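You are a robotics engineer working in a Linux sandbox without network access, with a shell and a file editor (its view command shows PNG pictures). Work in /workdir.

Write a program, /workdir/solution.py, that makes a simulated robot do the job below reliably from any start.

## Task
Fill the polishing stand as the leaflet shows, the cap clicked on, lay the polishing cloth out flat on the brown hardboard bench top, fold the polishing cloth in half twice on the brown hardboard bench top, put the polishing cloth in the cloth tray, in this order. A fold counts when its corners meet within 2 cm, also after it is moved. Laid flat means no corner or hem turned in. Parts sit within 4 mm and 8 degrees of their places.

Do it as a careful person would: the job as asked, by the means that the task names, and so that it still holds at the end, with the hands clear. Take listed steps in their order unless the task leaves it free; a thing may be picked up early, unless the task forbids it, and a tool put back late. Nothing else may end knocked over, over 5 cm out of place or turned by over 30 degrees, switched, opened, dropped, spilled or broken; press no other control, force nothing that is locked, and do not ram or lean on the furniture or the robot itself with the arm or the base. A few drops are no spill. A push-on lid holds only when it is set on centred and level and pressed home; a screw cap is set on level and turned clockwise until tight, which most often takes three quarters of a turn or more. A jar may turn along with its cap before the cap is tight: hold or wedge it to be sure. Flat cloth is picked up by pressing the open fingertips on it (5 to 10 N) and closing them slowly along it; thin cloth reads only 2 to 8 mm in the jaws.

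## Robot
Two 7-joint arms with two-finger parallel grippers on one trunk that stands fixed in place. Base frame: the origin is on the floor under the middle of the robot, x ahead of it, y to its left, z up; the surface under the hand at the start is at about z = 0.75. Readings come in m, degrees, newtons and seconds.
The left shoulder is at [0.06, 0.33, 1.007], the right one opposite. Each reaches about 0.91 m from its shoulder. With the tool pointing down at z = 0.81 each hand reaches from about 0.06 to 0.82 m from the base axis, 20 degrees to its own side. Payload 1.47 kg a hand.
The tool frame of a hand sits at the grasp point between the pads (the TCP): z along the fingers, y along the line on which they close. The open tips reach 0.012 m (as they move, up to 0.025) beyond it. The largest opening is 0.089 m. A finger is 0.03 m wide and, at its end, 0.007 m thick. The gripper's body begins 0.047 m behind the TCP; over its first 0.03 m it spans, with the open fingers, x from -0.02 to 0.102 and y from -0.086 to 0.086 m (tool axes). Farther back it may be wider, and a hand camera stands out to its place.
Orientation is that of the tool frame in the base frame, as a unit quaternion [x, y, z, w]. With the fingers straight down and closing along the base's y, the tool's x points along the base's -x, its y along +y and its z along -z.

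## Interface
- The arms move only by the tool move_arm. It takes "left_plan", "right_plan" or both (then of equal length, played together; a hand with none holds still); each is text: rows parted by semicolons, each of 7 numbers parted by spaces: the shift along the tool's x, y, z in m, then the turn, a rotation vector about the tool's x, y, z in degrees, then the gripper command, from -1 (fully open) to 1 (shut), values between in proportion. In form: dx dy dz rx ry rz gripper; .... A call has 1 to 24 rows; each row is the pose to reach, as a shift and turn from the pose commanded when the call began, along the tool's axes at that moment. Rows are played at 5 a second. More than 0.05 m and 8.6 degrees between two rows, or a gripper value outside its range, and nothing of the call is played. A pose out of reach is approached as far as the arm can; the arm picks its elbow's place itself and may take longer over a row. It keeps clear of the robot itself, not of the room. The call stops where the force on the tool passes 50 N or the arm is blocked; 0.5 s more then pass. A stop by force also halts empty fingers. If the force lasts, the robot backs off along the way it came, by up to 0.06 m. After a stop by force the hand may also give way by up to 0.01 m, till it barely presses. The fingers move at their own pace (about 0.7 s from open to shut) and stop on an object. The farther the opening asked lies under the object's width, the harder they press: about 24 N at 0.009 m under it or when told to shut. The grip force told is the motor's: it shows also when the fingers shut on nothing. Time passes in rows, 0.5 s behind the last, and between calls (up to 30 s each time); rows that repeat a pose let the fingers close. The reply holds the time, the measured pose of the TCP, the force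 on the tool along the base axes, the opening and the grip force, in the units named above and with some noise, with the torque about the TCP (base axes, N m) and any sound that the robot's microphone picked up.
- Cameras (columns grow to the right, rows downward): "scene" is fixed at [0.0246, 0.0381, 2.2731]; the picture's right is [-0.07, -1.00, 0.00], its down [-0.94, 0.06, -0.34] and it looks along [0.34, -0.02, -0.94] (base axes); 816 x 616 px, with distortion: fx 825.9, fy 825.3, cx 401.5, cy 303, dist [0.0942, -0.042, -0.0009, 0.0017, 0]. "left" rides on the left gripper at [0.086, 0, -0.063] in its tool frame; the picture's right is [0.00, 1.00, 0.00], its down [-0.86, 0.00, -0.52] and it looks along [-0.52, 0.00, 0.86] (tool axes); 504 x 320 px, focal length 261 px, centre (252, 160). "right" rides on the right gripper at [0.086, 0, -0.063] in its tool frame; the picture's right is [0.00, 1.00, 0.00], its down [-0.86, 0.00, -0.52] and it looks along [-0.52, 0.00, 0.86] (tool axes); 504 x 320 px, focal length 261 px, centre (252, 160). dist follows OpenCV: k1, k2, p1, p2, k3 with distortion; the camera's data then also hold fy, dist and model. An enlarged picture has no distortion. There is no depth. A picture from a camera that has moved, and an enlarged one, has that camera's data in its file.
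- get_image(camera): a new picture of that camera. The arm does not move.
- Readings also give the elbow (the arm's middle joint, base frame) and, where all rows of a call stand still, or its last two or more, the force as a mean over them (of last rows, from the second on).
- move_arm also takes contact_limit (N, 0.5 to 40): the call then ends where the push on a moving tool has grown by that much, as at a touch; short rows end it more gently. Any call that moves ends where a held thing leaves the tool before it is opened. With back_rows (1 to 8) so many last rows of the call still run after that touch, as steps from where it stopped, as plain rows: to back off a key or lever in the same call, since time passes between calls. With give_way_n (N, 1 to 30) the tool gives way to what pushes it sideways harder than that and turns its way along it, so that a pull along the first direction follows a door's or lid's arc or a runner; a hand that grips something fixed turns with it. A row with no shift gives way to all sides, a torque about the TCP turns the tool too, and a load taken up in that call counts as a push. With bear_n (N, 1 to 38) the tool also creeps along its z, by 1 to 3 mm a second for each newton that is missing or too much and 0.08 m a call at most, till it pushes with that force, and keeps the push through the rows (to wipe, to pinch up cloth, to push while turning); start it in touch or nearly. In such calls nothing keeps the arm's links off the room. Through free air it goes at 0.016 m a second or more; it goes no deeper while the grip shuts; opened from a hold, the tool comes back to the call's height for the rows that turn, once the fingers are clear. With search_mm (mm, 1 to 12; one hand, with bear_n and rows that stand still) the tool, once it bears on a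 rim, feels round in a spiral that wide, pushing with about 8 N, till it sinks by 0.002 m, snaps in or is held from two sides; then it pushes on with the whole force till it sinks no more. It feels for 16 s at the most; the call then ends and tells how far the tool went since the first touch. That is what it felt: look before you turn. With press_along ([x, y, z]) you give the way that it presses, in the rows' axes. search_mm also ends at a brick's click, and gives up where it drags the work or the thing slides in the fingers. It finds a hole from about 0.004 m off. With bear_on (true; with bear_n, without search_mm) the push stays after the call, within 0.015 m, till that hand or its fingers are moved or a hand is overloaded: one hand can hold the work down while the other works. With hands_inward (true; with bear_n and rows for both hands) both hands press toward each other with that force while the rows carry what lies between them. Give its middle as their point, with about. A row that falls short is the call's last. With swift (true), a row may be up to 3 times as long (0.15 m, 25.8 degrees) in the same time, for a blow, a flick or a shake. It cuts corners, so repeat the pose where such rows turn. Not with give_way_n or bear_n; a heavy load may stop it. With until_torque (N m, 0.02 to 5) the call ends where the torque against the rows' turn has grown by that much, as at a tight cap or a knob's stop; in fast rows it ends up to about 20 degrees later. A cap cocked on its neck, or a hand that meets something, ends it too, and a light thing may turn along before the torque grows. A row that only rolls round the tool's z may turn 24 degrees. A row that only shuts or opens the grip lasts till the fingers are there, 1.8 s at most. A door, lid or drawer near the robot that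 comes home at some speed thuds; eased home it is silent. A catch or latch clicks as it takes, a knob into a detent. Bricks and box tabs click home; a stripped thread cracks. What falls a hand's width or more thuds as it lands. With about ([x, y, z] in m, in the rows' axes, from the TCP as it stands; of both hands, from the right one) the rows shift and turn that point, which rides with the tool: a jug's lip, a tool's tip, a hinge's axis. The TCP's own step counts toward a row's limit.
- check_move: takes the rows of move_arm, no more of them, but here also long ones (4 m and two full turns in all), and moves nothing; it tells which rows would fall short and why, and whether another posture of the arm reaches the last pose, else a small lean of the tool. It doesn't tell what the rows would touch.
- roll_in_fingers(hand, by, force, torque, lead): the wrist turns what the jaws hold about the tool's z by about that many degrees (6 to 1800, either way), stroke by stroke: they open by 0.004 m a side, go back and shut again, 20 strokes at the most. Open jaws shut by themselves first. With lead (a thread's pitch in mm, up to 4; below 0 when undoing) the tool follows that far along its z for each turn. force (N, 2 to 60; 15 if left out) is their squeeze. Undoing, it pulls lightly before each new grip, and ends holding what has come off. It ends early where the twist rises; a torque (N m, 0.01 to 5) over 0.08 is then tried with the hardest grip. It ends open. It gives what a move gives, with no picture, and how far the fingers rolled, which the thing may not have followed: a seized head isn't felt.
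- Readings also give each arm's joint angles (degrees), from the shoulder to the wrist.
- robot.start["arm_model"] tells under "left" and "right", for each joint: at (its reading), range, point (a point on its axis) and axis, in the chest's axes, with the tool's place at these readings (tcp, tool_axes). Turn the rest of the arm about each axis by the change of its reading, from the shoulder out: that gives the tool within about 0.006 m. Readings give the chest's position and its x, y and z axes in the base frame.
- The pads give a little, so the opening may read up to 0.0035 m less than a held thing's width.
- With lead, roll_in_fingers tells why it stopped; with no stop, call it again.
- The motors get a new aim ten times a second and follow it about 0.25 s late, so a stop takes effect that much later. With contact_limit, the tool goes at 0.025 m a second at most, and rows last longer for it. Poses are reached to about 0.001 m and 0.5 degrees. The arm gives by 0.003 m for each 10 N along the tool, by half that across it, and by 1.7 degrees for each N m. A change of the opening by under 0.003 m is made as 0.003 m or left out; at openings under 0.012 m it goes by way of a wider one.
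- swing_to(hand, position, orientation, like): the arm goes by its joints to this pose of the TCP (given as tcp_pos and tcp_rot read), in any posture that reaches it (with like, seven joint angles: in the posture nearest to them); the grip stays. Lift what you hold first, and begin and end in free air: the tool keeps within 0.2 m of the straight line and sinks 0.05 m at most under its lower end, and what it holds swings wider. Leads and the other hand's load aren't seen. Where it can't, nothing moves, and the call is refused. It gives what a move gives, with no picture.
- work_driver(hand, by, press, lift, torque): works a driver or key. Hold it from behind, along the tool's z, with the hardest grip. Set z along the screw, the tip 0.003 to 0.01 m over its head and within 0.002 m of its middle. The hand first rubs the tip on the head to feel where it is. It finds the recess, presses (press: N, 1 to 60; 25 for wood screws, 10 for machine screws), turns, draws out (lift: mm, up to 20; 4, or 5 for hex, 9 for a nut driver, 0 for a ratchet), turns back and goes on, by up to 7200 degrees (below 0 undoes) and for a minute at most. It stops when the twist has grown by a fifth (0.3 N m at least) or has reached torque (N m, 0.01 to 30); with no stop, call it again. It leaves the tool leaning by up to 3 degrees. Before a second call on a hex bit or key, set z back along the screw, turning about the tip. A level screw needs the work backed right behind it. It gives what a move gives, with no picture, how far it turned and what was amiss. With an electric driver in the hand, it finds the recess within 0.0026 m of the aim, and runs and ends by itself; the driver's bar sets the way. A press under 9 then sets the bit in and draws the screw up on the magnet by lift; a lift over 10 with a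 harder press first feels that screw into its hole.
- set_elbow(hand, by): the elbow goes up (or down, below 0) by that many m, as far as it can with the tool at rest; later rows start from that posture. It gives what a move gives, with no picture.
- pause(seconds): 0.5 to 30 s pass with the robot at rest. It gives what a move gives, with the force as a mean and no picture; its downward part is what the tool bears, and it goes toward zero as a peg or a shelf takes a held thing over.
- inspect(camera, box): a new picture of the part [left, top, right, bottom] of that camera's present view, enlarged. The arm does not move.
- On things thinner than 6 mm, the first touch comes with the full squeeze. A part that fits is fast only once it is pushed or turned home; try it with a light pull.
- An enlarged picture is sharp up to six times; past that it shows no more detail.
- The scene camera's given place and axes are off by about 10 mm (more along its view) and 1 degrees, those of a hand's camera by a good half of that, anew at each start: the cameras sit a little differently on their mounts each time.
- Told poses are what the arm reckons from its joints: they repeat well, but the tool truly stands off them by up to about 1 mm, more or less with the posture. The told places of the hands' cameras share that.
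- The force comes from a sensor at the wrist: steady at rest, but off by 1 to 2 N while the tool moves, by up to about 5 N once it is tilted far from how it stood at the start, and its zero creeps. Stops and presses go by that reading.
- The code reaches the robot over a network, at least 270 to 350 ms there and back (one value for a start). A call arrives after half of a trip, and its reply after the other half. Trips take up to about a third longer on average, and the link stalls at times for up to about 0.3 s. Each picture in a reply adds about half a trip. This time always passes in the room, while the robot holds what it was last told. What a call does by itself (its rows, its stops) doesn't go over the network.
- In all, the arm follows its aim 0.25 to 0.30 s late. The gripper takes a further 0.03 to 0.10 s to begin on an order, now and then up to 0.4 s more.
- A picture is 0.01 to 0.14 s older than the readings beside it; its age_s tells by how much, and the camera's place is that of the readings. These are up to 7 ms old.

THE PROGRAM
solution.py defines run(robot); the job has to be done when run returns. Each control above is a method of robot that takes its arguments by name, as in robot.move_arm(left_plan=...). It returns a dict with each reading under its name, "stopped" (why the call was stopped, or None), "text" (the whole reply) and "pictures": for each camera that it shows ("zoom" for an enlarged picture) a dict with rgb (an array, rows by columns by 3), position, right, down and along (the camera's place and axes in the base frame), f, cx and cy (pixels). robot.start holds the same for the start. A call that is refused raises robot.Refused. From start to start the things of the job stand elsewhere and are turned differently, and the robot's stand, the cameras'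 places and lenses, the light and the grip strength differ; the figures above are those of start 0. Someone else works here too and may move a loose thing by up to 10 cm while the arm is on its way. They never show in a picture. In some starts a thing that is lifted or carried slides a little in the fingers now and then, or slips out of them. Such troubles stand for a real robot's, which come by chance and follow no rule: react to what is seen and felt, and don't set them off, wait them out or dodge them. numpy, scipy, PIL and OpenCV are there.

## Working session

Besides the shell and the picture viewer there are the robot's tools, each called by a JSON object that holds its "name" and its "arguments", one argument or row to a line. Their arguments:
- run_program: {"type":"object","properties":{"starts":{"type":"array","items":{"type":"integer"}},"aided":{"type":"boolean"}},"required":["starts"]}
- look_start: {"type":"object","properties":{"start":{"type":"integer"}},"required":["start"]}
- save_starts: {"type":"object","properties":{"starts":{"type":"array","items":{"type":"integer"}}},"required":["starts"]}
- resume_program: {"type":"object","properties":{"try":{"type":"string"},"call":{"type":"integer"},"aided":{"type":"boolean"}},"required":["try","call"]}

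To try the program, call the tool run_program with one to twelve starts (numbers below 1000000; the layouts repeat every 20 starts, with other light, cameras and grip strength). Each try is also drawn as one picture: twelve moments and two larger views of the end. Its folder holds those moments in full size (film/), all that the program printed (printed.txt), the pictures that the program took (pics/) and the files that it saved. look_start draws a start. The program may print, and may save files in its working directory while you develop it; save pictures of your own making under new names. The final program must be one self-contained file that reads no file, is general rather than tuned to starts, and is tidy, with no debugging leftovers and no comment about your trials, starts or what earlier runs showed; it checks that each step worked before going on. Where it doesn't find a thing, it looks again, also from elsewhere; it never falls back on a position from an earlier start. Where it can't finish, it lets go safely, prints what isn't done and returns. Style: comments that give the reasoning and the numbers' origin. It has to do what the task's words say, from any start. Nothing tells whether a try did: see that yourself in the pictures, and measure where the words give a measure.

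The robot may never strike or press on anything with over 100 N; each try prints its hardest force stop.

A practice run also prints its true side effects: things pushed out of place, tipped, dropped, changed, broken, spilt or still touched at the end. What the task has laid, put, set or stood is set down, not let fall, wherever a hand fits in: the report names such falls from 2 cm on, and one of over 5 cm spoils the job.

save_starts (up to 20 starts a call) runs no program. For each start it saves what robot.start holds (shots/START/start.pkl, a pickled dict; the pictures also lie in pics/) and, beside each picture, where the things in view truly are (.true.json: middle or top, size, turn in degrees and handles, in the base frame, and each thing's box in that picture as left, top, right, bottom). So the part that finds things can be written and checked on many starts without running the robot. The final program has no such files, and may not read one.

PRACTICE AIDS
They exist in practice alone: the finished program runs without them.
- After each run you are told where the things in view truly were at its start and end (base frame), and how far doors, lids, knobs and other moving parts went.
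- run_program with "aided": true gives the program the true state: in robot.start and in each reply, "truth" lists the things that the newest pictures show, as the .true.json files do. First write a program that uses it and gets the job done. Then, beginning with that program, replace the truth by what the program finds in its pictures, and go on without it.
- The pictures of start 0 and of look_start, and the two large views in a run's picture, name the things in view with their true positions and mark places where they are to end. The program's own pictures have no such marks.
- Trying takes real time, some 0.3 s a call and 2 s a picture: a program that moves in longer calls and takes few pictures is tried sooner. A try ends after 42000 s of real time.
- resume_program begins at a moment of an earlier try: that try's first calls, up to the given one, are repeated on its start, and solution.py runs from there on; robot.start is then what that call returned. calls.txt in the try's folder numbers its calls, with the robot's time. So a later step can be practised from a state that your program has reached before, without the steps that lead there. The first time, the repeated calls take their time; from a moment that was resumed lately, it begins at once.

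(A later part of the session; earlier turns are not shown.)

View /workdir/v/a.png

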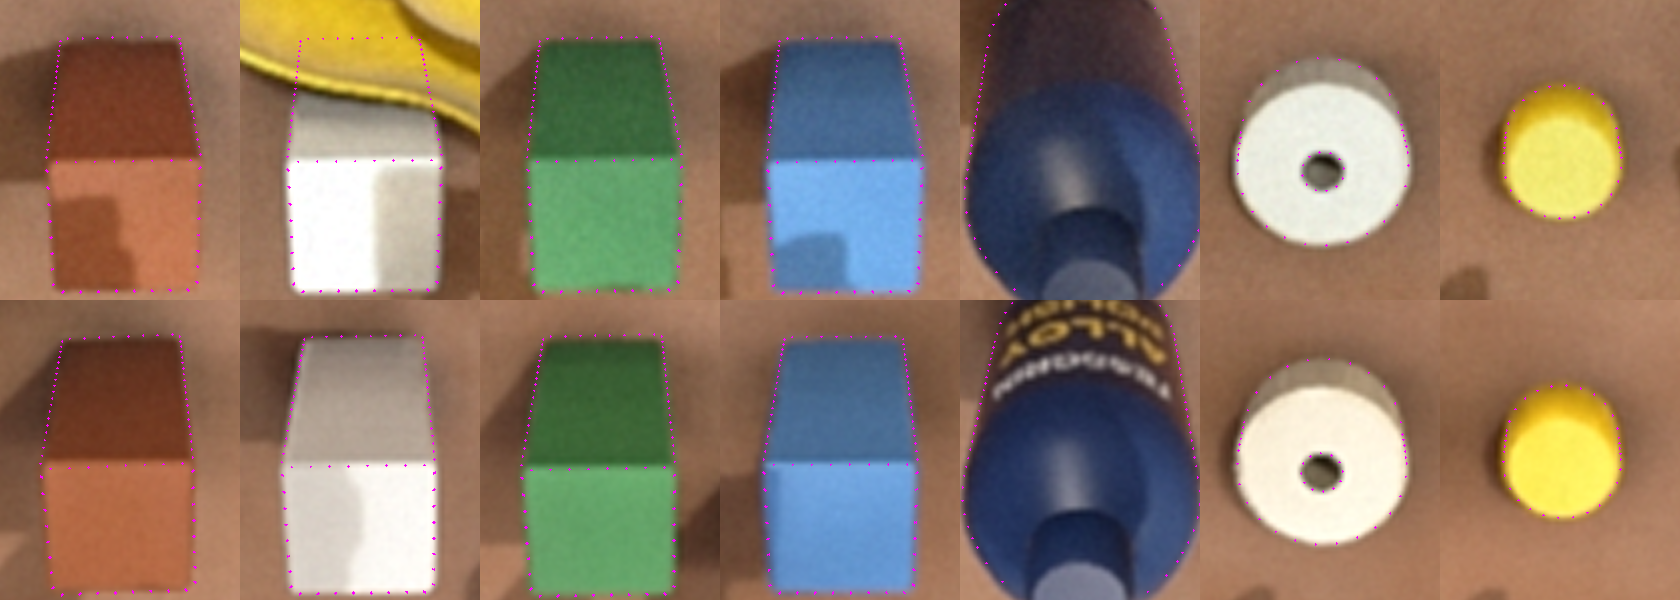

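```bash
cd /workdir && ls . src dev exp runs | head -150 && cat src/10_motion.py
```

```text
.:
dev
exp
pics
runs
shots
solution.py
src
start0
v

dev:
build.py
debug.py
kin.py
last.sh
load.py
mont.py
res.sh
t_cal.py
t_col.py
t_geo.py
t_geo2.py
t_grip.py
t_parts.py

exp:
e1.py
e2.py
e3.py
e4.py
e5.py
lib1.py

runs:
002_start3
003_start3
004_start13
005_start1
005_start13
005_start18
005_start4
006_start13
006_start19
006_start4
007_start0
007_start1
007_start10
007_start15
007_start17
007_start2
007_start3
007_start5
007_start6
007_start8

src:
10_motion.py
20_camera.py
30_shapes.py
import itertools
import math
from functools import cached_property

import cv2
import numpy as np
from scipy import ndimage, optimize
from scipy.spatial.transform import Rotation

# ----------------------------------------------------------------------------
# Motion
# ----------------------------------------------------------------------------

OPEN = 0.089            # largest opening of a gripper, m
ROW_STEP = 0.048        # just under the 0.05 m that a row may travel
ROW_TURN = 8.3          # just under the 8.6 degrees that a row may turn
MAX_ROWS = 24
CAMERA_LEAN = 31.1      # a hand camera looks this many degrees off the fingers
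UP = np.array([0.0, 0.0, 1.0])


class Trouble(Exception):
    """A step did not work; the message says which."""


def tip_reach(opening):
    """How far the fingertips stand beyond the TCP.

    The fingers ride on 0.055 m links, which gives the 0.012 m (open) to
    0.025 m that the robot's description states.
    """
    return math.sqrt(0.055 ** 2 - (opening / 2 - 0.009) ** 2) - 0.030


def finger_boxes(opening):
    """The fingers as boxes (low, high) in the tool frame, measured from a side view.

    A finger is 0.007 m thick over its last 0.011 m and 0.012 m up to 0.04 m
    from its tip; above that its links flare outward.
    """
    tip, half, boxes = tip_reach(opening), opening / 2, []
    for low, high, inner, outer in ((0.0, 0.011, 0.0, 0.007), (0.011, 0.040, 0.0, 0.012),
                                    (0.040, 0.047, -0.004, 0.021), (0.047, 0.054, -0.008, 0.033),
                                    (0.054, 0.075, -0.008, 0.048)):
        for side in (-1, 1):
            y = sorted((side * (half + inner), side * (half + outer)))
            boxes.append(([-0.016, y[0], tip - high], [0.016, y[1], tip - low]))
    return boxes


def box_corners(low, high):
    return np.array(list(itertools.product(*zip(low, high))), float)


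def wrap(angle, period=360.0):
    """The equivalent of an angle in degrees that lies nearest to zero."""
    return (angle + period / 2) % period - period / 2


def heading(v):
    return math.degrees(math.atan2(v[1], v[0]))


def direction(angle):
    return np.array([math.cos(math.radians(angle)), math.sin(math.radians(angle))])


def at(xy, z):
    return np.array([xy[0], xy[1], z], float)


def unit(v):
    return np.asarray(v, float) / max(np.linalg.norm(v), 1e-12)


def turn(axis, degrees):
    return Rotation.from_rotvec(unit(axis) * math.radians(degrees)).as_matrix()


def tool(yaw, pitch=0.0, roll=0.0):
    """Tool axes with the fingers down and the camera on the side `yaw`.

    A positive pitch swings the fingertips toward the camera's side, so that
    the camera looks straight down at CAMERA_LEAN; roll swings them along y.
    """
    c, s = direction(yaw)
    down = np.array([[c, s, 0.0], [s, -c, 0.0], [0.0, 0.0, -1.0]])
    return down @ turn([0, 1, 0], pitch) @ turn([1, 0, 0], roll)


def frame(p, R=None):
    T = np.eye(4)
    T[:3, 3] = p
    if R is not None:
        T[:3, :3] = R
    return T


def moved(T, points):
    return np.asarray(points, float) @ T[:3, :3].T + T[:3, 3]


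def rotvec(matrix):
    return np.degrees(Rotation.from_matrix(matrix).as_rotvec())


class Arm:
    """What is known of one arm: its last readings and its kinematics."""

    def __init__(self, name, model, chest):
        self.name = name
        self.model = model
        self.chest = chest
        self.shoulder = (chest + model["point"][0])[:2]
        self.limits = np.array(model["range"])
        self.grip = OPEN                   # the opening last asked for
        self.mount = np.zeros(6)           # correction of the camera's told pose
        self.bench = None                  # the bench's colour in this camera

    def read(self, reply):
        key = self.name + "_"
        if key + "tcp_pos" not in reply:
            return
        self.p = np.array(reply[key + "tcp_pos"], float)
        self.R = Rotation.from_quat(reply[key + "tcp_rot"]).as_matrix()
        self.force = np.array(reply[key + "wrist_force"], float)
        self.width = float(reply[key + "width"])
        self.joints = np.array(reply[key + "joint angles"], float)

    def azimuth(self, xy):
        return heading(np.asarray(xy)[:2] - self.shoulder)

    def forward(self, joints):
        """Tool place and axes, and each joint's point and axis, at these angles."""
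        R, t, points, axes = np.eye(3), np.zeros(3), [], []
        for q, q0, point, axis in zip(joints, self.model["at"], self.model["point"], self.model["axis"]):
            points.append(R @ point + t + self.chest)
            axes.append(R @ unit(axis))
            step = turn(axis, q - q0)
            t = t + R @ (point - step @ point)
            R = R @ step
        return (R @ self.model["tcp"] + t + self.chest, R @ np.array(self.model["tool_axes"]).T,
                np.array(points), np.array(axes))

    def posture(self, p, R):
        """Joint angles for a pose with the elbow above the arm's plane, or None."""
        sense = np.sign(self.model["axis"][0][2])
        azimuth = self.azimuth(p)
        q = np.array([sense * azimuth, 5.0, 0.0, 100.0, 0.0, 75.0,
                      sense * wrap(azimuth - heading(R[:, 0] + 1e-3 * R[:, 2]))])
        free = [0, 1, 3, 4, 5, 6]
        for _ in range(60):
            place, axes_now, points, axes = self.forward(q)
            error = np.r_[p - place, 0.3 * np.radians(rotvec(R @ axes_now.T))]
            if np.linalg.norm(error) < 1e-3:
                inside = np.all((q > self.limits[:, 0] + 3) & (q < self.limits[:, 1] - 3))
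                return q if inside else None
            J = np.vstack([np.cross(axes, place - points).T, 0.3 * axes.T])[:, free]
            step = np.degrees(np.linalg.solve(J.T @ J + 1e-4 * np.eye(6), J.T @ error))
            q[free] += step / max(1.0, np.abs(step).max() / 20)
        return None


class Rig:
    """The robot, with moves given as poses in the base frame."""

    def __init__(self, robot):
        self.robot = robot
        start = robot.start
        chest = np.array(start["chest position"], float)
        self.left = Arm("left", start["arm_model"]["left"], chest)
        self.right = Arm("right", start["arm_model"]["right"], chest)
        self.arms = (self.left, self.right)
        self.note(start)

    def note(self, reply):
        self.reply = reply
        for arm in self.arms:
            arm.read(reply)
        return reply

    def other(self, arm):
        return self.right if arm is self.left else self.left

    def play(self, plans, **options):
        """Play {arm: [(place, axes, opening), ...]} row by row; returns why it stopped."""
        count = max(len(rows) for rows in plans.values())
        for first in range(0, count, MAX_ROWS):
            texts = {}
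            for arm, rows in plans.items():
                lines = []
                for k in range(first, min(first + MAX_ROWS, count)):
                    p, R, arm.grip = rows[min(k, len(rows) - 1)]
                    numbers = np.r_[arm.R.T @ (p - arm.p), rotvec(arm.R.T @ R), 1 - 2 * arm.grip / OPEN]
                    lines.append(" ".join("%.5f" % x for x in numbers))
                texts[arm.name + "_plan"] = "; ".join(lines)
            try:
                reply = self.note(self.robot.move_arm(**texts, **options))
            except self.robot.Refused as refusal:
                return "refused: %s" % refusal
            if reply["stopped"]:
                return reply["stopped"]
        return None

    def follow(self, paths, step=0.04, **options):
        """Move along {arm: [(place, axes, opening), ...]}, the arms in step.

        An entry of None keeps what went before. `step` is the length of a
        row, so five times it is the speed.
        """
        last = {arm: (arm.p, arm.R, arm.grip) for arm in paths}
        plans = {arm: [] for arm in paths}
        for k in range(max(len(path) for path in paths.values())):
            goal, rows = {}, 1
            for arm, path in paths.items():
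                point = path[k] if k < len(path) else (None, None, None)
                goal[arm] = [old if new is None else new for old, new in zip(last[arm], point)]
                rows = max(rows, math.ceil(np.linalg.norm(goal[arm][0] - last[arm][0]) / min(step, ROW_STEP)),
                           math.ceil(np.linalg.norm(rotvec(last[arm][1].T @ goal[arm][1])) / (ROW_TURN - 1)))
            for arm in paths:
                (p0, R0, w0), (p1, R1, w1) = last[arm], goal[arm]
                swing = Rotation.from_matrix(R0.T @ R1).as_rotvec()
                for s in np.arange(1, rows + 1) / rows:
                    plans[arm].append((p0 + s * (p1 - p0), R0 @ Rotation.from_rotvec(s * swing).as_matrix(),
                                       w0 + s * (w1 - w0)))
                last[arm] = goal[arm]
        return self.play(plans, **options)

    def go(self, arm, p=None, R=None, width=None, step=0.04, **options):
        return self.follow({arm: [(p, R, width)]}, step, **options)

    def set_grip(self, arm, width, rows=1, **options):
        widths = np.linspace(arm.grip, width, rows + 1)[1:]
        return self.play({arm: [(arm.p, arm.R, w) for w in widths]}, **options)

    def swing(self, arm, p, R):
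        """Go by the joints into the plain elbow-up posture; False if the robot refuses."""
        like = arm.posture(p, R)
        if like is None:
            return False
        try:
            self.note(self.robot.swing_to(hand=arm.name, position=[float(x) for x in p],
                                          orientation=[float(x) for x in Rotation.from_matrix(R).as_quat()],
                                          like=[float(x) for x in like]))
        except self.robot.Refused as refusal:
            print("swing refused:", refusal)
            return False
        return True

    def pause(self, seconds=0.5):
        self.note(self.robot.pause(seconds=seconds))
```

```bash
cd /workdir && cat src/20_camera.py src/30_shapes.py
```

```text
# ----------------------------------------------------------------------------
# Pictures
# ----------------------------------------------------------------------------


# The hand camera in the tool frame, from the robot's description: its place,
# and its right, down and along axes as columns.
CAMERA_PLACE = np.array([0.0865, 0.0, -0.0633])
CAMERA_AXES = np.array([[0.0, -0.856, -0.517], [1.0, 0.0, 0.0], [0.0, -0.517, 0.856]])


class View:
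    """A hand camera's picture.

    `mount` corrects the camera's told pose: a shift in m and a rotation
    vector in radians, both along the camera's own axes. `bench` is the
    bench's colour as this camera showed it before, if known.
    """

    def __init__(self, picture, mount=np.zeros(6), opening=OPEN, bench=None):
        self.rgb = np.ascontiguousarray(picture["rgb"], np.uint8)
        self.f, self.centre = float(picture["f"]), np.array([picture["cx"], picture["cy"]], float)
        self.told_place = np.array(picture["position"], float)
        axes = np.array([picture["right"], picture["down"], picture["along"]], float).T
        self.told_axes = Rotation.from_matrix(axes).as_matrix()
        R = Rotation.from_matrix(self.told_axes @ CAMERA_AXES.T).as_matrix()
        self.tool = frame(self.told_place - R @ CAMERA_PLACE, R)
        self.opening = opening
        self.bench = bench_colour(self.rgb, bench)
        self.correct(mount)

    @cached_property
    def tone(self):
        """Log ratios of red and of blue to green, and log green, each less the bench's.

        Measured against the bench they hardly change with exposure or colour cast.
        """
        rgb = cv2.GaussianBlur(self.rgb.astype(np.float32), (0, 0), 0.7)
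        r, g, b = cv2.split(np.log((rgb + 6) / (self.bench + 6)))
        return np.dstack([r - g, b - g, g])

    def mask(self, colour):
        """1.0 where the picture has this colour; the bounds lie between the things' measured tones."""
        r, b, g = cv2.split(self.tone)
        yellowness = -(r + b)
        rules = {
            "bench": lambda: (np.hypot(r - 0.03, b + 0.02) < 0.14) & (yellowness < 0.1) & (g > -0.9) & (g < 0.3),
            "brown": lambda: (r > 0.11 - 0.1 * np.minimum(g, 0)) & (b > -0.11 - 0.85 * r),
            "white": lambda: (r < -0.12) & (b > 0.02) & (b < 0.36) & (yellowness < 0.2) & (g > -0.3),
            "green": lambda: (r < -0.52) & (b < 0.08),
            "blue": lambda: (r < -0.5) & (b > 0.22) & (yellowness > 0.03),
            "navy": lambda: (b > 0.33) & (yellowness < 0.03),
            "yellow": lambda: (yellowness > 0.33) & (r > -0.52),
            "wood": lambda: (yellowness > 0.1) & (yellowness < 0.36) & (b < 0.07),
            "grey": lambda: (r < -0.15) & (b > 0.12) & (np.abs(yellowness) < 0.15) & (g < 0.25),
        }
        return rules[colour]().astype(np.float32)

    @cached_property
    def clear(self):
        """1.0 where the hand's own fingers do not hide the scene."""
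        clear = np.ones(self.rgb.shape[:2], np.float32)
        for low, high in finger_boxes(self.opening):
            self.fill(clear, moved(self.tool, box_corners(low, high)), 0.0)
        return cv2.erode(clear, np.ones((5, 5), np.uint8))

    def fill(self, image, points, value):
        """Paint the convex outline of points in space."""
        pixels = np.clip(self.project(points), -5000, 5000)
        cv2.fillConvexPoly(image, cv2.convexHull(np.round(pixels * 8).astype(np.int32)), value, shift=3)
        return image

    def correct(self, mount):
        self.place = self.told_place + self.told_axes @ mount[:3]
        self.axes = self.told_axes @ Rotation.from_rotvec(mount[3:6]).as_matrix()

    def project(self, points):
        """Pixel indices of points; the told centre counts from the first pixel's corner."""
        local = (np.asarray(points, float) - self.place) @ self.axes
        return self.f * local[..., :2] / np.maximum(local[..., 2:], 1e-4) + self.centre - 0.5

    def rays(self, pixels):
        flat = (np.asarray(pixels, float) + 0.5 - self.centre) / self.f
        return np.concatenate([flat, np.ones_like(flat[..., :1])], -1) @ self.axes.T

    def on_plane(self, pixels, z):
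        rays = self.rays(pixels)
        return self.place + rays * ((z - self.place[2]) / np.minimum(rays[..., 2:], -1e-3))

    def sees(self, points, margin=2):
        """Which points are in the picture and not behind a finger."""
        uv = self.project(points)
        rows, columns = self.rgb.shape[:2]
        inside = ((uv[..., 0] >= margin) & (uv[..., 0] <= columns - 1 - margin)
                  & (uv[..., 1] >= margin) & (uv[..., 1] <= rows - 1 - margin))
        u, v = np.moveaxis(np.where(inside[..., None], uv, 0).round().astype(int), -1, 0)
        return inside & (self.clear[v, u] > 0)

    def sample(self, image, points):
        """Values of `image` where a 2-D array of points appears."""
        uv = self.project(points).astype(np.float32)
        return cv2.remap(image, uv[..., 0], uv[..., 1], cv2.INTER_LINEAR, borderMode=cv2.BORDER_CONSTANT)


class Chart:
    """A raster on a level plane: rows run along the base's x, columns along y."""

    def __init__(self, low, high, cell):
        self.low, self.cell = np.array(low, float), cell
        self.shape = tuple(np.ceil((np.array(high) - self.low) / cell).astype(int) + 1)

    def points(self, z):
        i, j = np.indices(self.shape)
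        return np.stack([self.low[0] + i * self.cell, self.low[1] + j * self.cell, np.full(self.shape, z)], -1)

    def place(self, pixels):
        """Base x, y of OpenCV's (column, row) pairs."""
        return self.low + np.asarray(pixels, float)[..., ::-1] * self.cell

    def pixel(self, xy):
        return ((np.asarray(xy, float)[..., :2] - self.low) / self.cell)[..., ::-1]

    def lookup(self, image, xy):
        index = self.pixel(xy)[..., ::-1]
        return ndimage.map_coordinates(image, np.moveaxis(index, -1, 0), order=1, mode="nearest")


def camera_pose(place, yaw, pitch=CAMERA_LEAN):
    """The tool pose that puts the hand's camera at `place`."""
    R = tool(yaw, pitch)
    return np.asarray(place, float) - R @ CAMERA_PLACE, R


def bench_colour(image, known=None):
    """The bench's colour in a picture: the commonest reddish brown, or the one like `known`."""
    rgb = image[::4, ::4].reshape(-1, 3).astype(np.float32) + 1
    red, blue = np.log(rgb[:, 0] / rgb[:, 1]), np.log(rgb[:, 2] / rgb[:, 1])
    brown = (red > 0.15) & (red < 0.6) & (blue > -0.5) & (blue < 0.0) & (rgb[:, 1] > 45)
    if known is not None:
        # The wood and the cloth are yellower than the bench at any exposure.
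        brown &= np.abs(red + blue - math.log(known[0] * known[2] / known[1] ** 2)) < 0.07
    if brown.sum() < 100:
        return np.array([175.0, 125.0, 100.0], np.float32) if known is None else known
    for _ in range(3):
        near = np.hypot(red - np.median(red[brown]), blue - np.median(blue[brown])) < 0.12
        brown = brown & near if (brown & near).any() else brown
    return np.median(rgb[brown], axis=0)


def bench_grain(view, chart, z):
    """The bench's mottling laid out on the chart, and where it is to be trusted."""
    tone = view.tone
    plain = cv2.erode(view.mask("bench"), np.ones((5, 5), np.uint8))
    points = chart.points(z)
    weight = (view.sample(plain, points) > 0.99).astype(np.float32)
    grey = view.sample(np.ascontiguousarray(tone[..., 2] + 0.3 * (tone[..., 0] + tone[..., 1])), points)

    def smooth(sigma):
        return (cv2.GaussianBlur(grey * weight, (0, 0), sigma)
                / np.maximum(cv2.GaussianBlur(weight, (0, 0), sigma), 1e-3))

    # Shadows move with the arm. Their edges are far stronger than the grain.
    grain = smooth(1.0) - smooth(4.0)
    strong = np.abs(grain) > 5 * np.median(np.abs(grain[weight > 0])) + 0.01 if weight.any() else weight > 0
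    weight *= 1 - cv2.dilate(strong.astype(np.uint8), np.ones((7, 7), np.uint8))
    return grain * weight, weight


def grain_matches(views, z, reach):
    """Pixels of pairs of views that show the same spot of the bench."""
    middle = np.mean([v.on_plane(v.centre, z)[:2] for v in views], axis=0)
    chart = Chart(middle - 0.3, middle + 0.3, 0.0015)
    grains = [bench_grain(v, chart, z) for v in views]
    half, matches = 18, []
    grid = range(half + reach, min(chart.shape) - half - reach, 26)
    for a in range(len(views)):
        for b in range(a + 1, len(views)):
            spots = []
            for i in grid:
                for j in grid:
                    patch = np.s_[i - half:i + half + 1, j - half:j + half + 1]
                    if min(grains[a][1][patch].mean(), grains[b][1][patch].mean()) < 0.8:
                        continue
                    around = grains[b][0][i - half - reach:i + half + reach + 1, j - half - reach:j + half + reach + 1]
                    score = cv2.matchTemplate(around, grains[a][0][patch], cv2.TM_CCOEFF_NORMED)
                    _, best, _, (x, y) = cv2.minMaxLoc(score)
                    if best > 0.5 and 0 < x < 2 * reach and 0 < y < 2 * reach:
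                        spots.append([[j, i], [j + x - reach + peak_shift(*score[y, x - 1:x + 2]),
                                               i + y - reach + peak_shift(*score[y - 1:y + 2, x])]])
            if spots:
                xy = chart.place(spots)
                points = np.dstack([xy, np.full(xy.shape[:2], z)])
                matches.append((a, b, views[a].project(points[:, 0]), views[b].project(points[:, 1])))
    return matches


def peak_shift(before, best, after):
    """Where a parabola through three samples peaks, from the middle one."""
    return 0.5 * (before - after) / min(before - 2 * best + after, -1e-9)


def fit_mount(views, z):
    """The camera's error of mounting and the bench's height, from views turned every way.

    With the right figures, all views put a spot of the bench at one place.
    Returns them with the number of matches that agree within a millimetre.
    """
    x, agreed = np.zeros(7), 0
    # What the robot's description allows for: shift, turn, and the bench's height.
    expected = np.r_[[0.005] * 3, [0.01] * 3, 0.01]

    def misfit(x, matches):
        for v in views:
            v.correct(x)
        return np.concatenate([(views[a].on_plane(p, z + x[6]) - views[b].on_plane(q, z + x[6]))[:, :2]
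                               for a, b, p, q in matches])

    for reach, scale in ((14, 0.002), (4, 0.0006)):
        matches = grain_matches(views, z + x[6], reach)
        if not matches:
            break
        x = optimize.least_squares(lambda x: np.r_[misfit(x, matches).ravel() / scale, x / expected],
                                   x, loss="cauchy", x_scale=expected).x
        agreed = int((np.linalg.norm(misfit(x, matches), axis=1) < 0.001).sum())
    return x[:6], z + x[6], agreed


def polyline(corners, spacing, closed=True):
    """Points along straight edges, clear of the corners, and their directions."""
    corners = np.asarray(corners, float)
    points, tangents = [], []
    for a, b in zip(corners, np.roll(corners, -1, axis=0) if closed else corners[1:]):
        count = max(1, round(np.linalg.norm(b - a) / spacing))
        points.append(a + np.outer((np.arange(count) + 0.5) / count, b - a))
        tangents.append(np.tile(unit(b - a), (count, 1)))
    return np.concatenate(points), np.concatenate(tangents)


def circle(xy, radius, z, count=24):
    angle = np.arange(count) * 2 * np.pi / count
    return np.c_[xy[0] + radius * np.cos(angle), xy[1] + radius * np.sin(angle), np.full(count, z)]


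def rectangle(xy, half_x, half_y, z):
    return np.array([[xy[0] + a * half_x, xy[1] + b * half_y, z] for a, b in ((-1, -1), (1, -1), (1, 1), (-1, 1))])


def join(edges):
    return tuple(np.concatenate(column) for column in zip(*edges))


def find_edges(view, points, tangents, reach):
    """The strongest step of colour within `reach` m across each point of a model's edge.

    Returns where it lies, the direction across it, and its strength.
    """
    pixels = view.project(points)
    along = view.project(points + 1e-4 * tangents) - pixels
    across = along[:, ::-1] * [1, -1] / np.maximum(np.linalg.norm(along, axis=1, keepdims=True), 1e-9)
    span = max(2.0, reach * view.f / np.median((points - view.place) @ view.axes[:, 2]))
    steps = np.arange(-math.ceil(2 * span) - 3, math.ceil(2 * span) + 4) / 2
    uv = (pixels[:, None] + steps[None, :, None] * across[:, None]).astype(np.float32)
    image = cv2.GaussianBlur(view.rgb.astype(np.float32), (0, 0), 0.7)
    profile = cv2.remap(image, uv[..., 0], uv[..., 1], cv2.INTER_LINEAR, borderMode=cv2.BORDER_REPLICATE)
    slope, steps = np.linalg.norm(profile[:, 4:] - profile[:, :-4], axis=2), steps[2:-2]
    peak = (slope[:, 1:-1] >= slope[:, :-2]) & (slope[:, 1:-1] > slope[:, 2:])
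    merit = peak * np.sqrt(slope[:, 1:-1]) * np.exp(-0.5 * (steps[1:-1] / span) ** 2)
    row, k = np.arange(len(points)), merit.argmax(axis=1) + 1
    before, best, after = slope[row, k - 1], slope[row, k], slope[row, k + 1]
    offset = steps[k] + 0.25 * (before - after) / np.minimum(before - 2 * best + after, -1e-6)
    strength = np.where(peak[row, k - 1], best, 0.0)
    return pixels + np.where(strength > 0, offset, 0.0)[:, None] * across, across, strength
# ----------------------------------------------------------------------------
# The rigid things, and how they are found
# ----------------------------------------------------------------------------


class Shape:
    """A thing's model about the middle of its foot.

    solids: convex point clouds whose outlines are looked for. marks: level
    outlines on top of it. symmetry: the turn in degrees that changes nothing.
    """

    def __init__(self, name, colour, solids, marks, symmetry):
        self.name, self.colour, self.solids, self.marks, self.symmetry = name, colour, solids, marks, symmetry
        self.points = np.concatenate(solids)
        self.height = self.points[:, 2].max()
        self.width = 2 * self.points[:, 1].max()

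    def edges(self, view, T):
        """Points and directions, in the thing's own frame, of the edges that the view shows."""
        spacing = max(0.003, self.width / 40)
        hulls = [cv2.convexHull(view.project(moved(T, s)).astype(np.float32), returnPoints=False)[:, 0]
                 for s in self.solids]
        outlines = [view.project(moved(T, s[hull])).astype(np.float32) for s, hull in zip(self.solids, hulls)]
        edges = []
        for k, (solid, hull) in enumerate(zip(self.solids, hulls)):
            points, tangents = polyline(solid[hull], spacing)
            keep = [all(cv2.pointPolygonTest(other, (float(u), float(v)), True) < -1
                        for j, other in enumerate(outlines) if j != k)
                    for u, v in view.project(moved(T, points))]
            edges.append((points[keep], tangents[keep]))
        eye = moved(np.linalg.inv(T), view.place)
        edges += [polyline(mark, spacing) for mark in self.marks if eye[2] > mark[0, 2] + 0.01]
        points, tangents = join(edges)
        seen = view.sees(moved(T, points))
        return points[seen], tangents[seen]

    def silhouette(self, view, T):
        image = np.zeros(view.rgb.shape[:2], np.float32)
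        for solid in self.solids:
            view.fill(image, moved(T, solid), 1.0)
        return image


def lathe(*profile, xy=(0.0, 0.0)):
    """A round solid from pairs of radius and height."""
    return np.concatenate([circle(xy, radius, z) for radius, z in profile])


def bar(colour):
    return Shape(colour + " bar", colour, [box_corners([-0.0123, -0.0123, 0.0], [0.0123, 0.0123, 0.06])],
                 [rectangle([0, 0], 0.0121, 0.0121, 0.06)], 90)


# Sizes in m, triangulated from calibrated hand camera pictures.
BARS = [bar(colour) for colour in ("brown", "white", "green", "blue")]     # the leaflet's order
WHEEL = Shape("felt wheel", "white", [lathe((0.017, 0.001), (0.017, 0.019), (0.016, 0.02))],
              [circle([0, 0], 0.0043, 0.02, 12)], 0)
BOTTLE = Shape("bottle", "navy", [lathe((0.0195, 0.002), (0.0195, 0.063), (0.017, 0.070), (0.011, 0.077)),
                                  lathe((0.008, 0.078), (0.008, 0.090), (0.007, 0.091))], [], 0)
CAP = Shape("cap", "yellow", [lathe((0.012, 0.001), (0.012, 0.015), (0.010, 0.017))], [], 0)

# The stand's own frame has the pockets behind (+x), the ring on the right (-y).
PLATE_TOP, BLOCK_TOP, RING_TOP, PEG_TOP = 0.008, 0.030, 0.032, 0.038
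POCKETS = [(0.032, y) for y in (0.090, 0.048, 0.006, -0.036)]               # in the order of BARS
PEGS = [(-0.034, y) for y in (0.081, 0.027, -0.027, -0.081)]
RING = (0.030, -0.084)
STAND = Shape("stand", "wood",
              [box_corners([-0.0595, -0.1145, 0.002], [0.0595, 0.1145, 0.0075]),
               box_corners([0.011, -0.057, PLATE_TOP], [0.053, 0.111, BLOCK_TOP]),
               lathe((0.0245, PLATE_TOP), (0.0245, RING_TOP), xy=RING)],
              [rectangle([0.032, 0.027], 0.021, 0.084, BLOCK_TOP), circle(RING, 0.0245, RING_TOP)]
              + [rectangle(xy, 0.0145, 0.0145, BLOCK_TOP) for xy in POCKETS]
              + [circle(xy, 0.0026, PEG_TOP - 0.001, 12) for xy in PEGS], 360)
TRAY_FLOOR = 0.004
TRAY = Shape("tray", "grey", [box_corners([-0.115, -0.115, 0.003], [0.115, 0.115, 0.03])], [], 90)


def fit_pose(shape, T, views, slack, reaches=(0.004, 0.002, 0.001), axes=None):
    """Refine a thing's pose until its model's edges lie on the pictures'.

    `slack` tells how far it may shift (m) along and turn (radians) about each
    of `axes`, the base's by default. Returns the pose and the share of the
    model's edge that is found where it should be.
    """
    slack = np.asarray(slack, float)
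    free = slack > 0
    axes = np.eye(3) if axes is None else axes
    pivot = moved(T, [0, 0, shape.height / 2])

    def pose(x):
        step = np.zeros(6)
        step[free] = x * slack[free]
        R = Rotation.from_rotvec(axes @ step[3:]).as_matrix()
        return frame(pivot + axes @ step[:3] - R @ pivot, R) @ T

    def misfit(x, found):
        now = pose(x)
        return np.concatenate([((view.project(moved(now, points)) - pixels) * across).sum(axis=1)
                               for view, points, pixels, across, _ in found])

    x = np.zeros(free.sum())
    for reach in reaches:
        found, now = [], pose(x)
        for view in views:
            points, tangents = shape.edges(view, now)
            if len(points) > 5:
                found.append((view, points, *find_edges(view, moved(now, points), tangents @ now[:3, :3].T, reach)))
        if not found:
            return T, 0.0
        # Steps of colour under 12 grey levels are grain; from 36 on they count in full.
        weight = np.clip((np.concatenate([entry[4] for entry in found]) - 12) / 24, 0, 1)
        pixel = np.mean([view.f / np.linalg.norm(view.place - pivot) for view, *_ in found])
        scale = max(0.6, 0.4 * reach * pixel)
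        for _ in range(4):
            error = misfit(x, found)
            J = np.array([(misfit(x + 1e-3 * e, found) - error) / 1e-3 for e in np.eye(len(x))]).T
            w = weight / (scale ** 2 + error ** 2)
            x = x - np.linalg.solve(J.T @ (J * w[:, None]) + np.eye(len(x)), J.T @ (w * error) + x)
    return pose(x), float(np.mean(weight * (np.abs(misfit(x, found)) < max(1.0, 0.0008 * pixel))))


ON_BENCH = (0.01, 0.01, 0, 0, 0, 0.3)       # slack of a thing that rests on a level top


def colour_match(shape, T, views):
    """How much of the thing's outline has its colour, less how much of the strip round it has."""
    inside, around = [], []
    for view in views:
        body, mask = shape.silhouette(view, T), view.mask(shape.colour)
        core = cv2.erode(body, np.ones((3, 3), np.uint8)) * view.clear > 0
        strip = (cv2.dilate(body, np.ones((11, 11), np.uint8)) - cv2.dilate(body, np.ones((5, 5), np.uint8)))
        if core.sum() > 0.5 * body.sum() > 10:
            inside.append(mask[core].mean())
            around.append(mask[strip > 0].mean())
    return float(np.mean(inside) - np.mean(around)) if inside else 0.0


def votes(views, colour, chart, z):
    """For each cell at height z, the share of the views that show the colour there."""
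    points = chart.points(z)
    seen = sum(view.sample(view.clear, points) for view in views)
    return sum(view.sample(view.mask(colour) * view.clear, points) for view in views) / np.maximum(seen, 1.5)


def peaks(score, chart, least, apart, count):
    """The best places of a chart, at least `apart` from each other."""
    score, places = score.copy(), []
    while len(places) < count and score.max() > least:
        i, j = np.unravel_index(score.argmax(), score.shape)
        places.append(chart.place([j, i]))
        cv2.circle(score, (int(j), int(i)), round(apart / chart.cell), -1.0, -1)
    return places


def disc_mean(image, chart, outer, inner=0.0):
    n = math.ceil(outer / chart.cell)
    radius = np.hypot(*np.mgrid[-n:n + 1, -n:n + 1]) * chart.cell
    kernel = ((radius <= outer) & (radius >= inner)).astype(np.float32)
    return cv2.filter2D(image, -1, kernel / kernel.sum())


def best_pose(shape, guesses, views, slack=ON_BENCH, reaches=(0.004, 0.002, 0.001)):
    """The best fit from several first guesses, rated by edges and colour alike."""
    fits = [fit_pose(shape, T, views, slack, reaches) for T in guesses]
    T, edges = max(fits, key=lambda fit: fit[1])
    return T, math.sqrt(edges * max(colour_match(shape, T, views), 0.0))


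def nearest_views(views, point, count=3):
    showing = [view for view in views if view.sees(np.asarray(point), 12)]
    return sorted(showing, key=lambda view: np.linalg.norm(view.place - point))[:count]


def find_standing(shape, views, chart, z, count):
    """Poses and ratings of upright parts: columns of the colour with none round their tops."""
    top = min(shape.height - 0.003, 0.06)
    levels = [votes(views, shape.colour, chart, z + h) for h in (0.35 * top, top)]
    radius = shape.width / 2
    score = (disc_mean(np.minimum(*levels), chart, 0.8 * radius)
             - disc_mean(levels[1], chart, 1.4 * radius + 0.008, 1.4 * radius + 0.002))
    found = []
    for xy in peaks(score, chart, 0.2, shape.width, count):
        yaws = range(0, shape.symmetry, 22) if shape.symmetry else [0]
        found.append(best_pose(shape, [frame(at(xy, z), turn(UP, yaw)) for yaw in yaws],
                               nearest_views(views, at(xy, z + top))))
    return found


def find_fixture(shape, views, chart, z, within):
    """Pose and rating of the stand or the tray: a rectangle of its colour on the bench."""
    colour = votes(views, shape.colour, chart, z + 0.015) * within
    half = shape.points[:, :2].max(axis=0)
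    n = math.ceil((np.linalg.norm(half) + 0.02) / chart.cell)
    offsets = np.stack(np.mgrid[-n:n + 1, -n:n + 1], -1) * chart.cell
    options = []
    for yaw in range(0, min(shape.symmetry, 180), 5):
        beyond = (np.abs(offsets @ turn(UP, yaw)[:2, :2]) - half).max(axis=-1)
        inside, around = beyond < 0, (beyond > 0.004) & (beyond < 0.02)
        score = cv2.filter2D(colour, -1, (inside / inside.sum() - 0.5 * around / around.sum()).astype(np.float32),
                             borderType=cv2.BORDER_CONSTANT)
        options.append((score.max(), yaw, peaks(score, chart, -1.0, 0.1, 1)[0]))
    _, yaw, xy = max(options, key=lambda option: option[0])
    guesses = [frame(at(xy, z), turn(UP, yaw + flip)) for flip in ((0, 180) if shape.symmetry > 180 else (0,))]
    return best_pose(shape, guesses, nearest_views(views, at(xy, z), 4), reaches=(0.01, 0.005, 0.002, 0.001))
```

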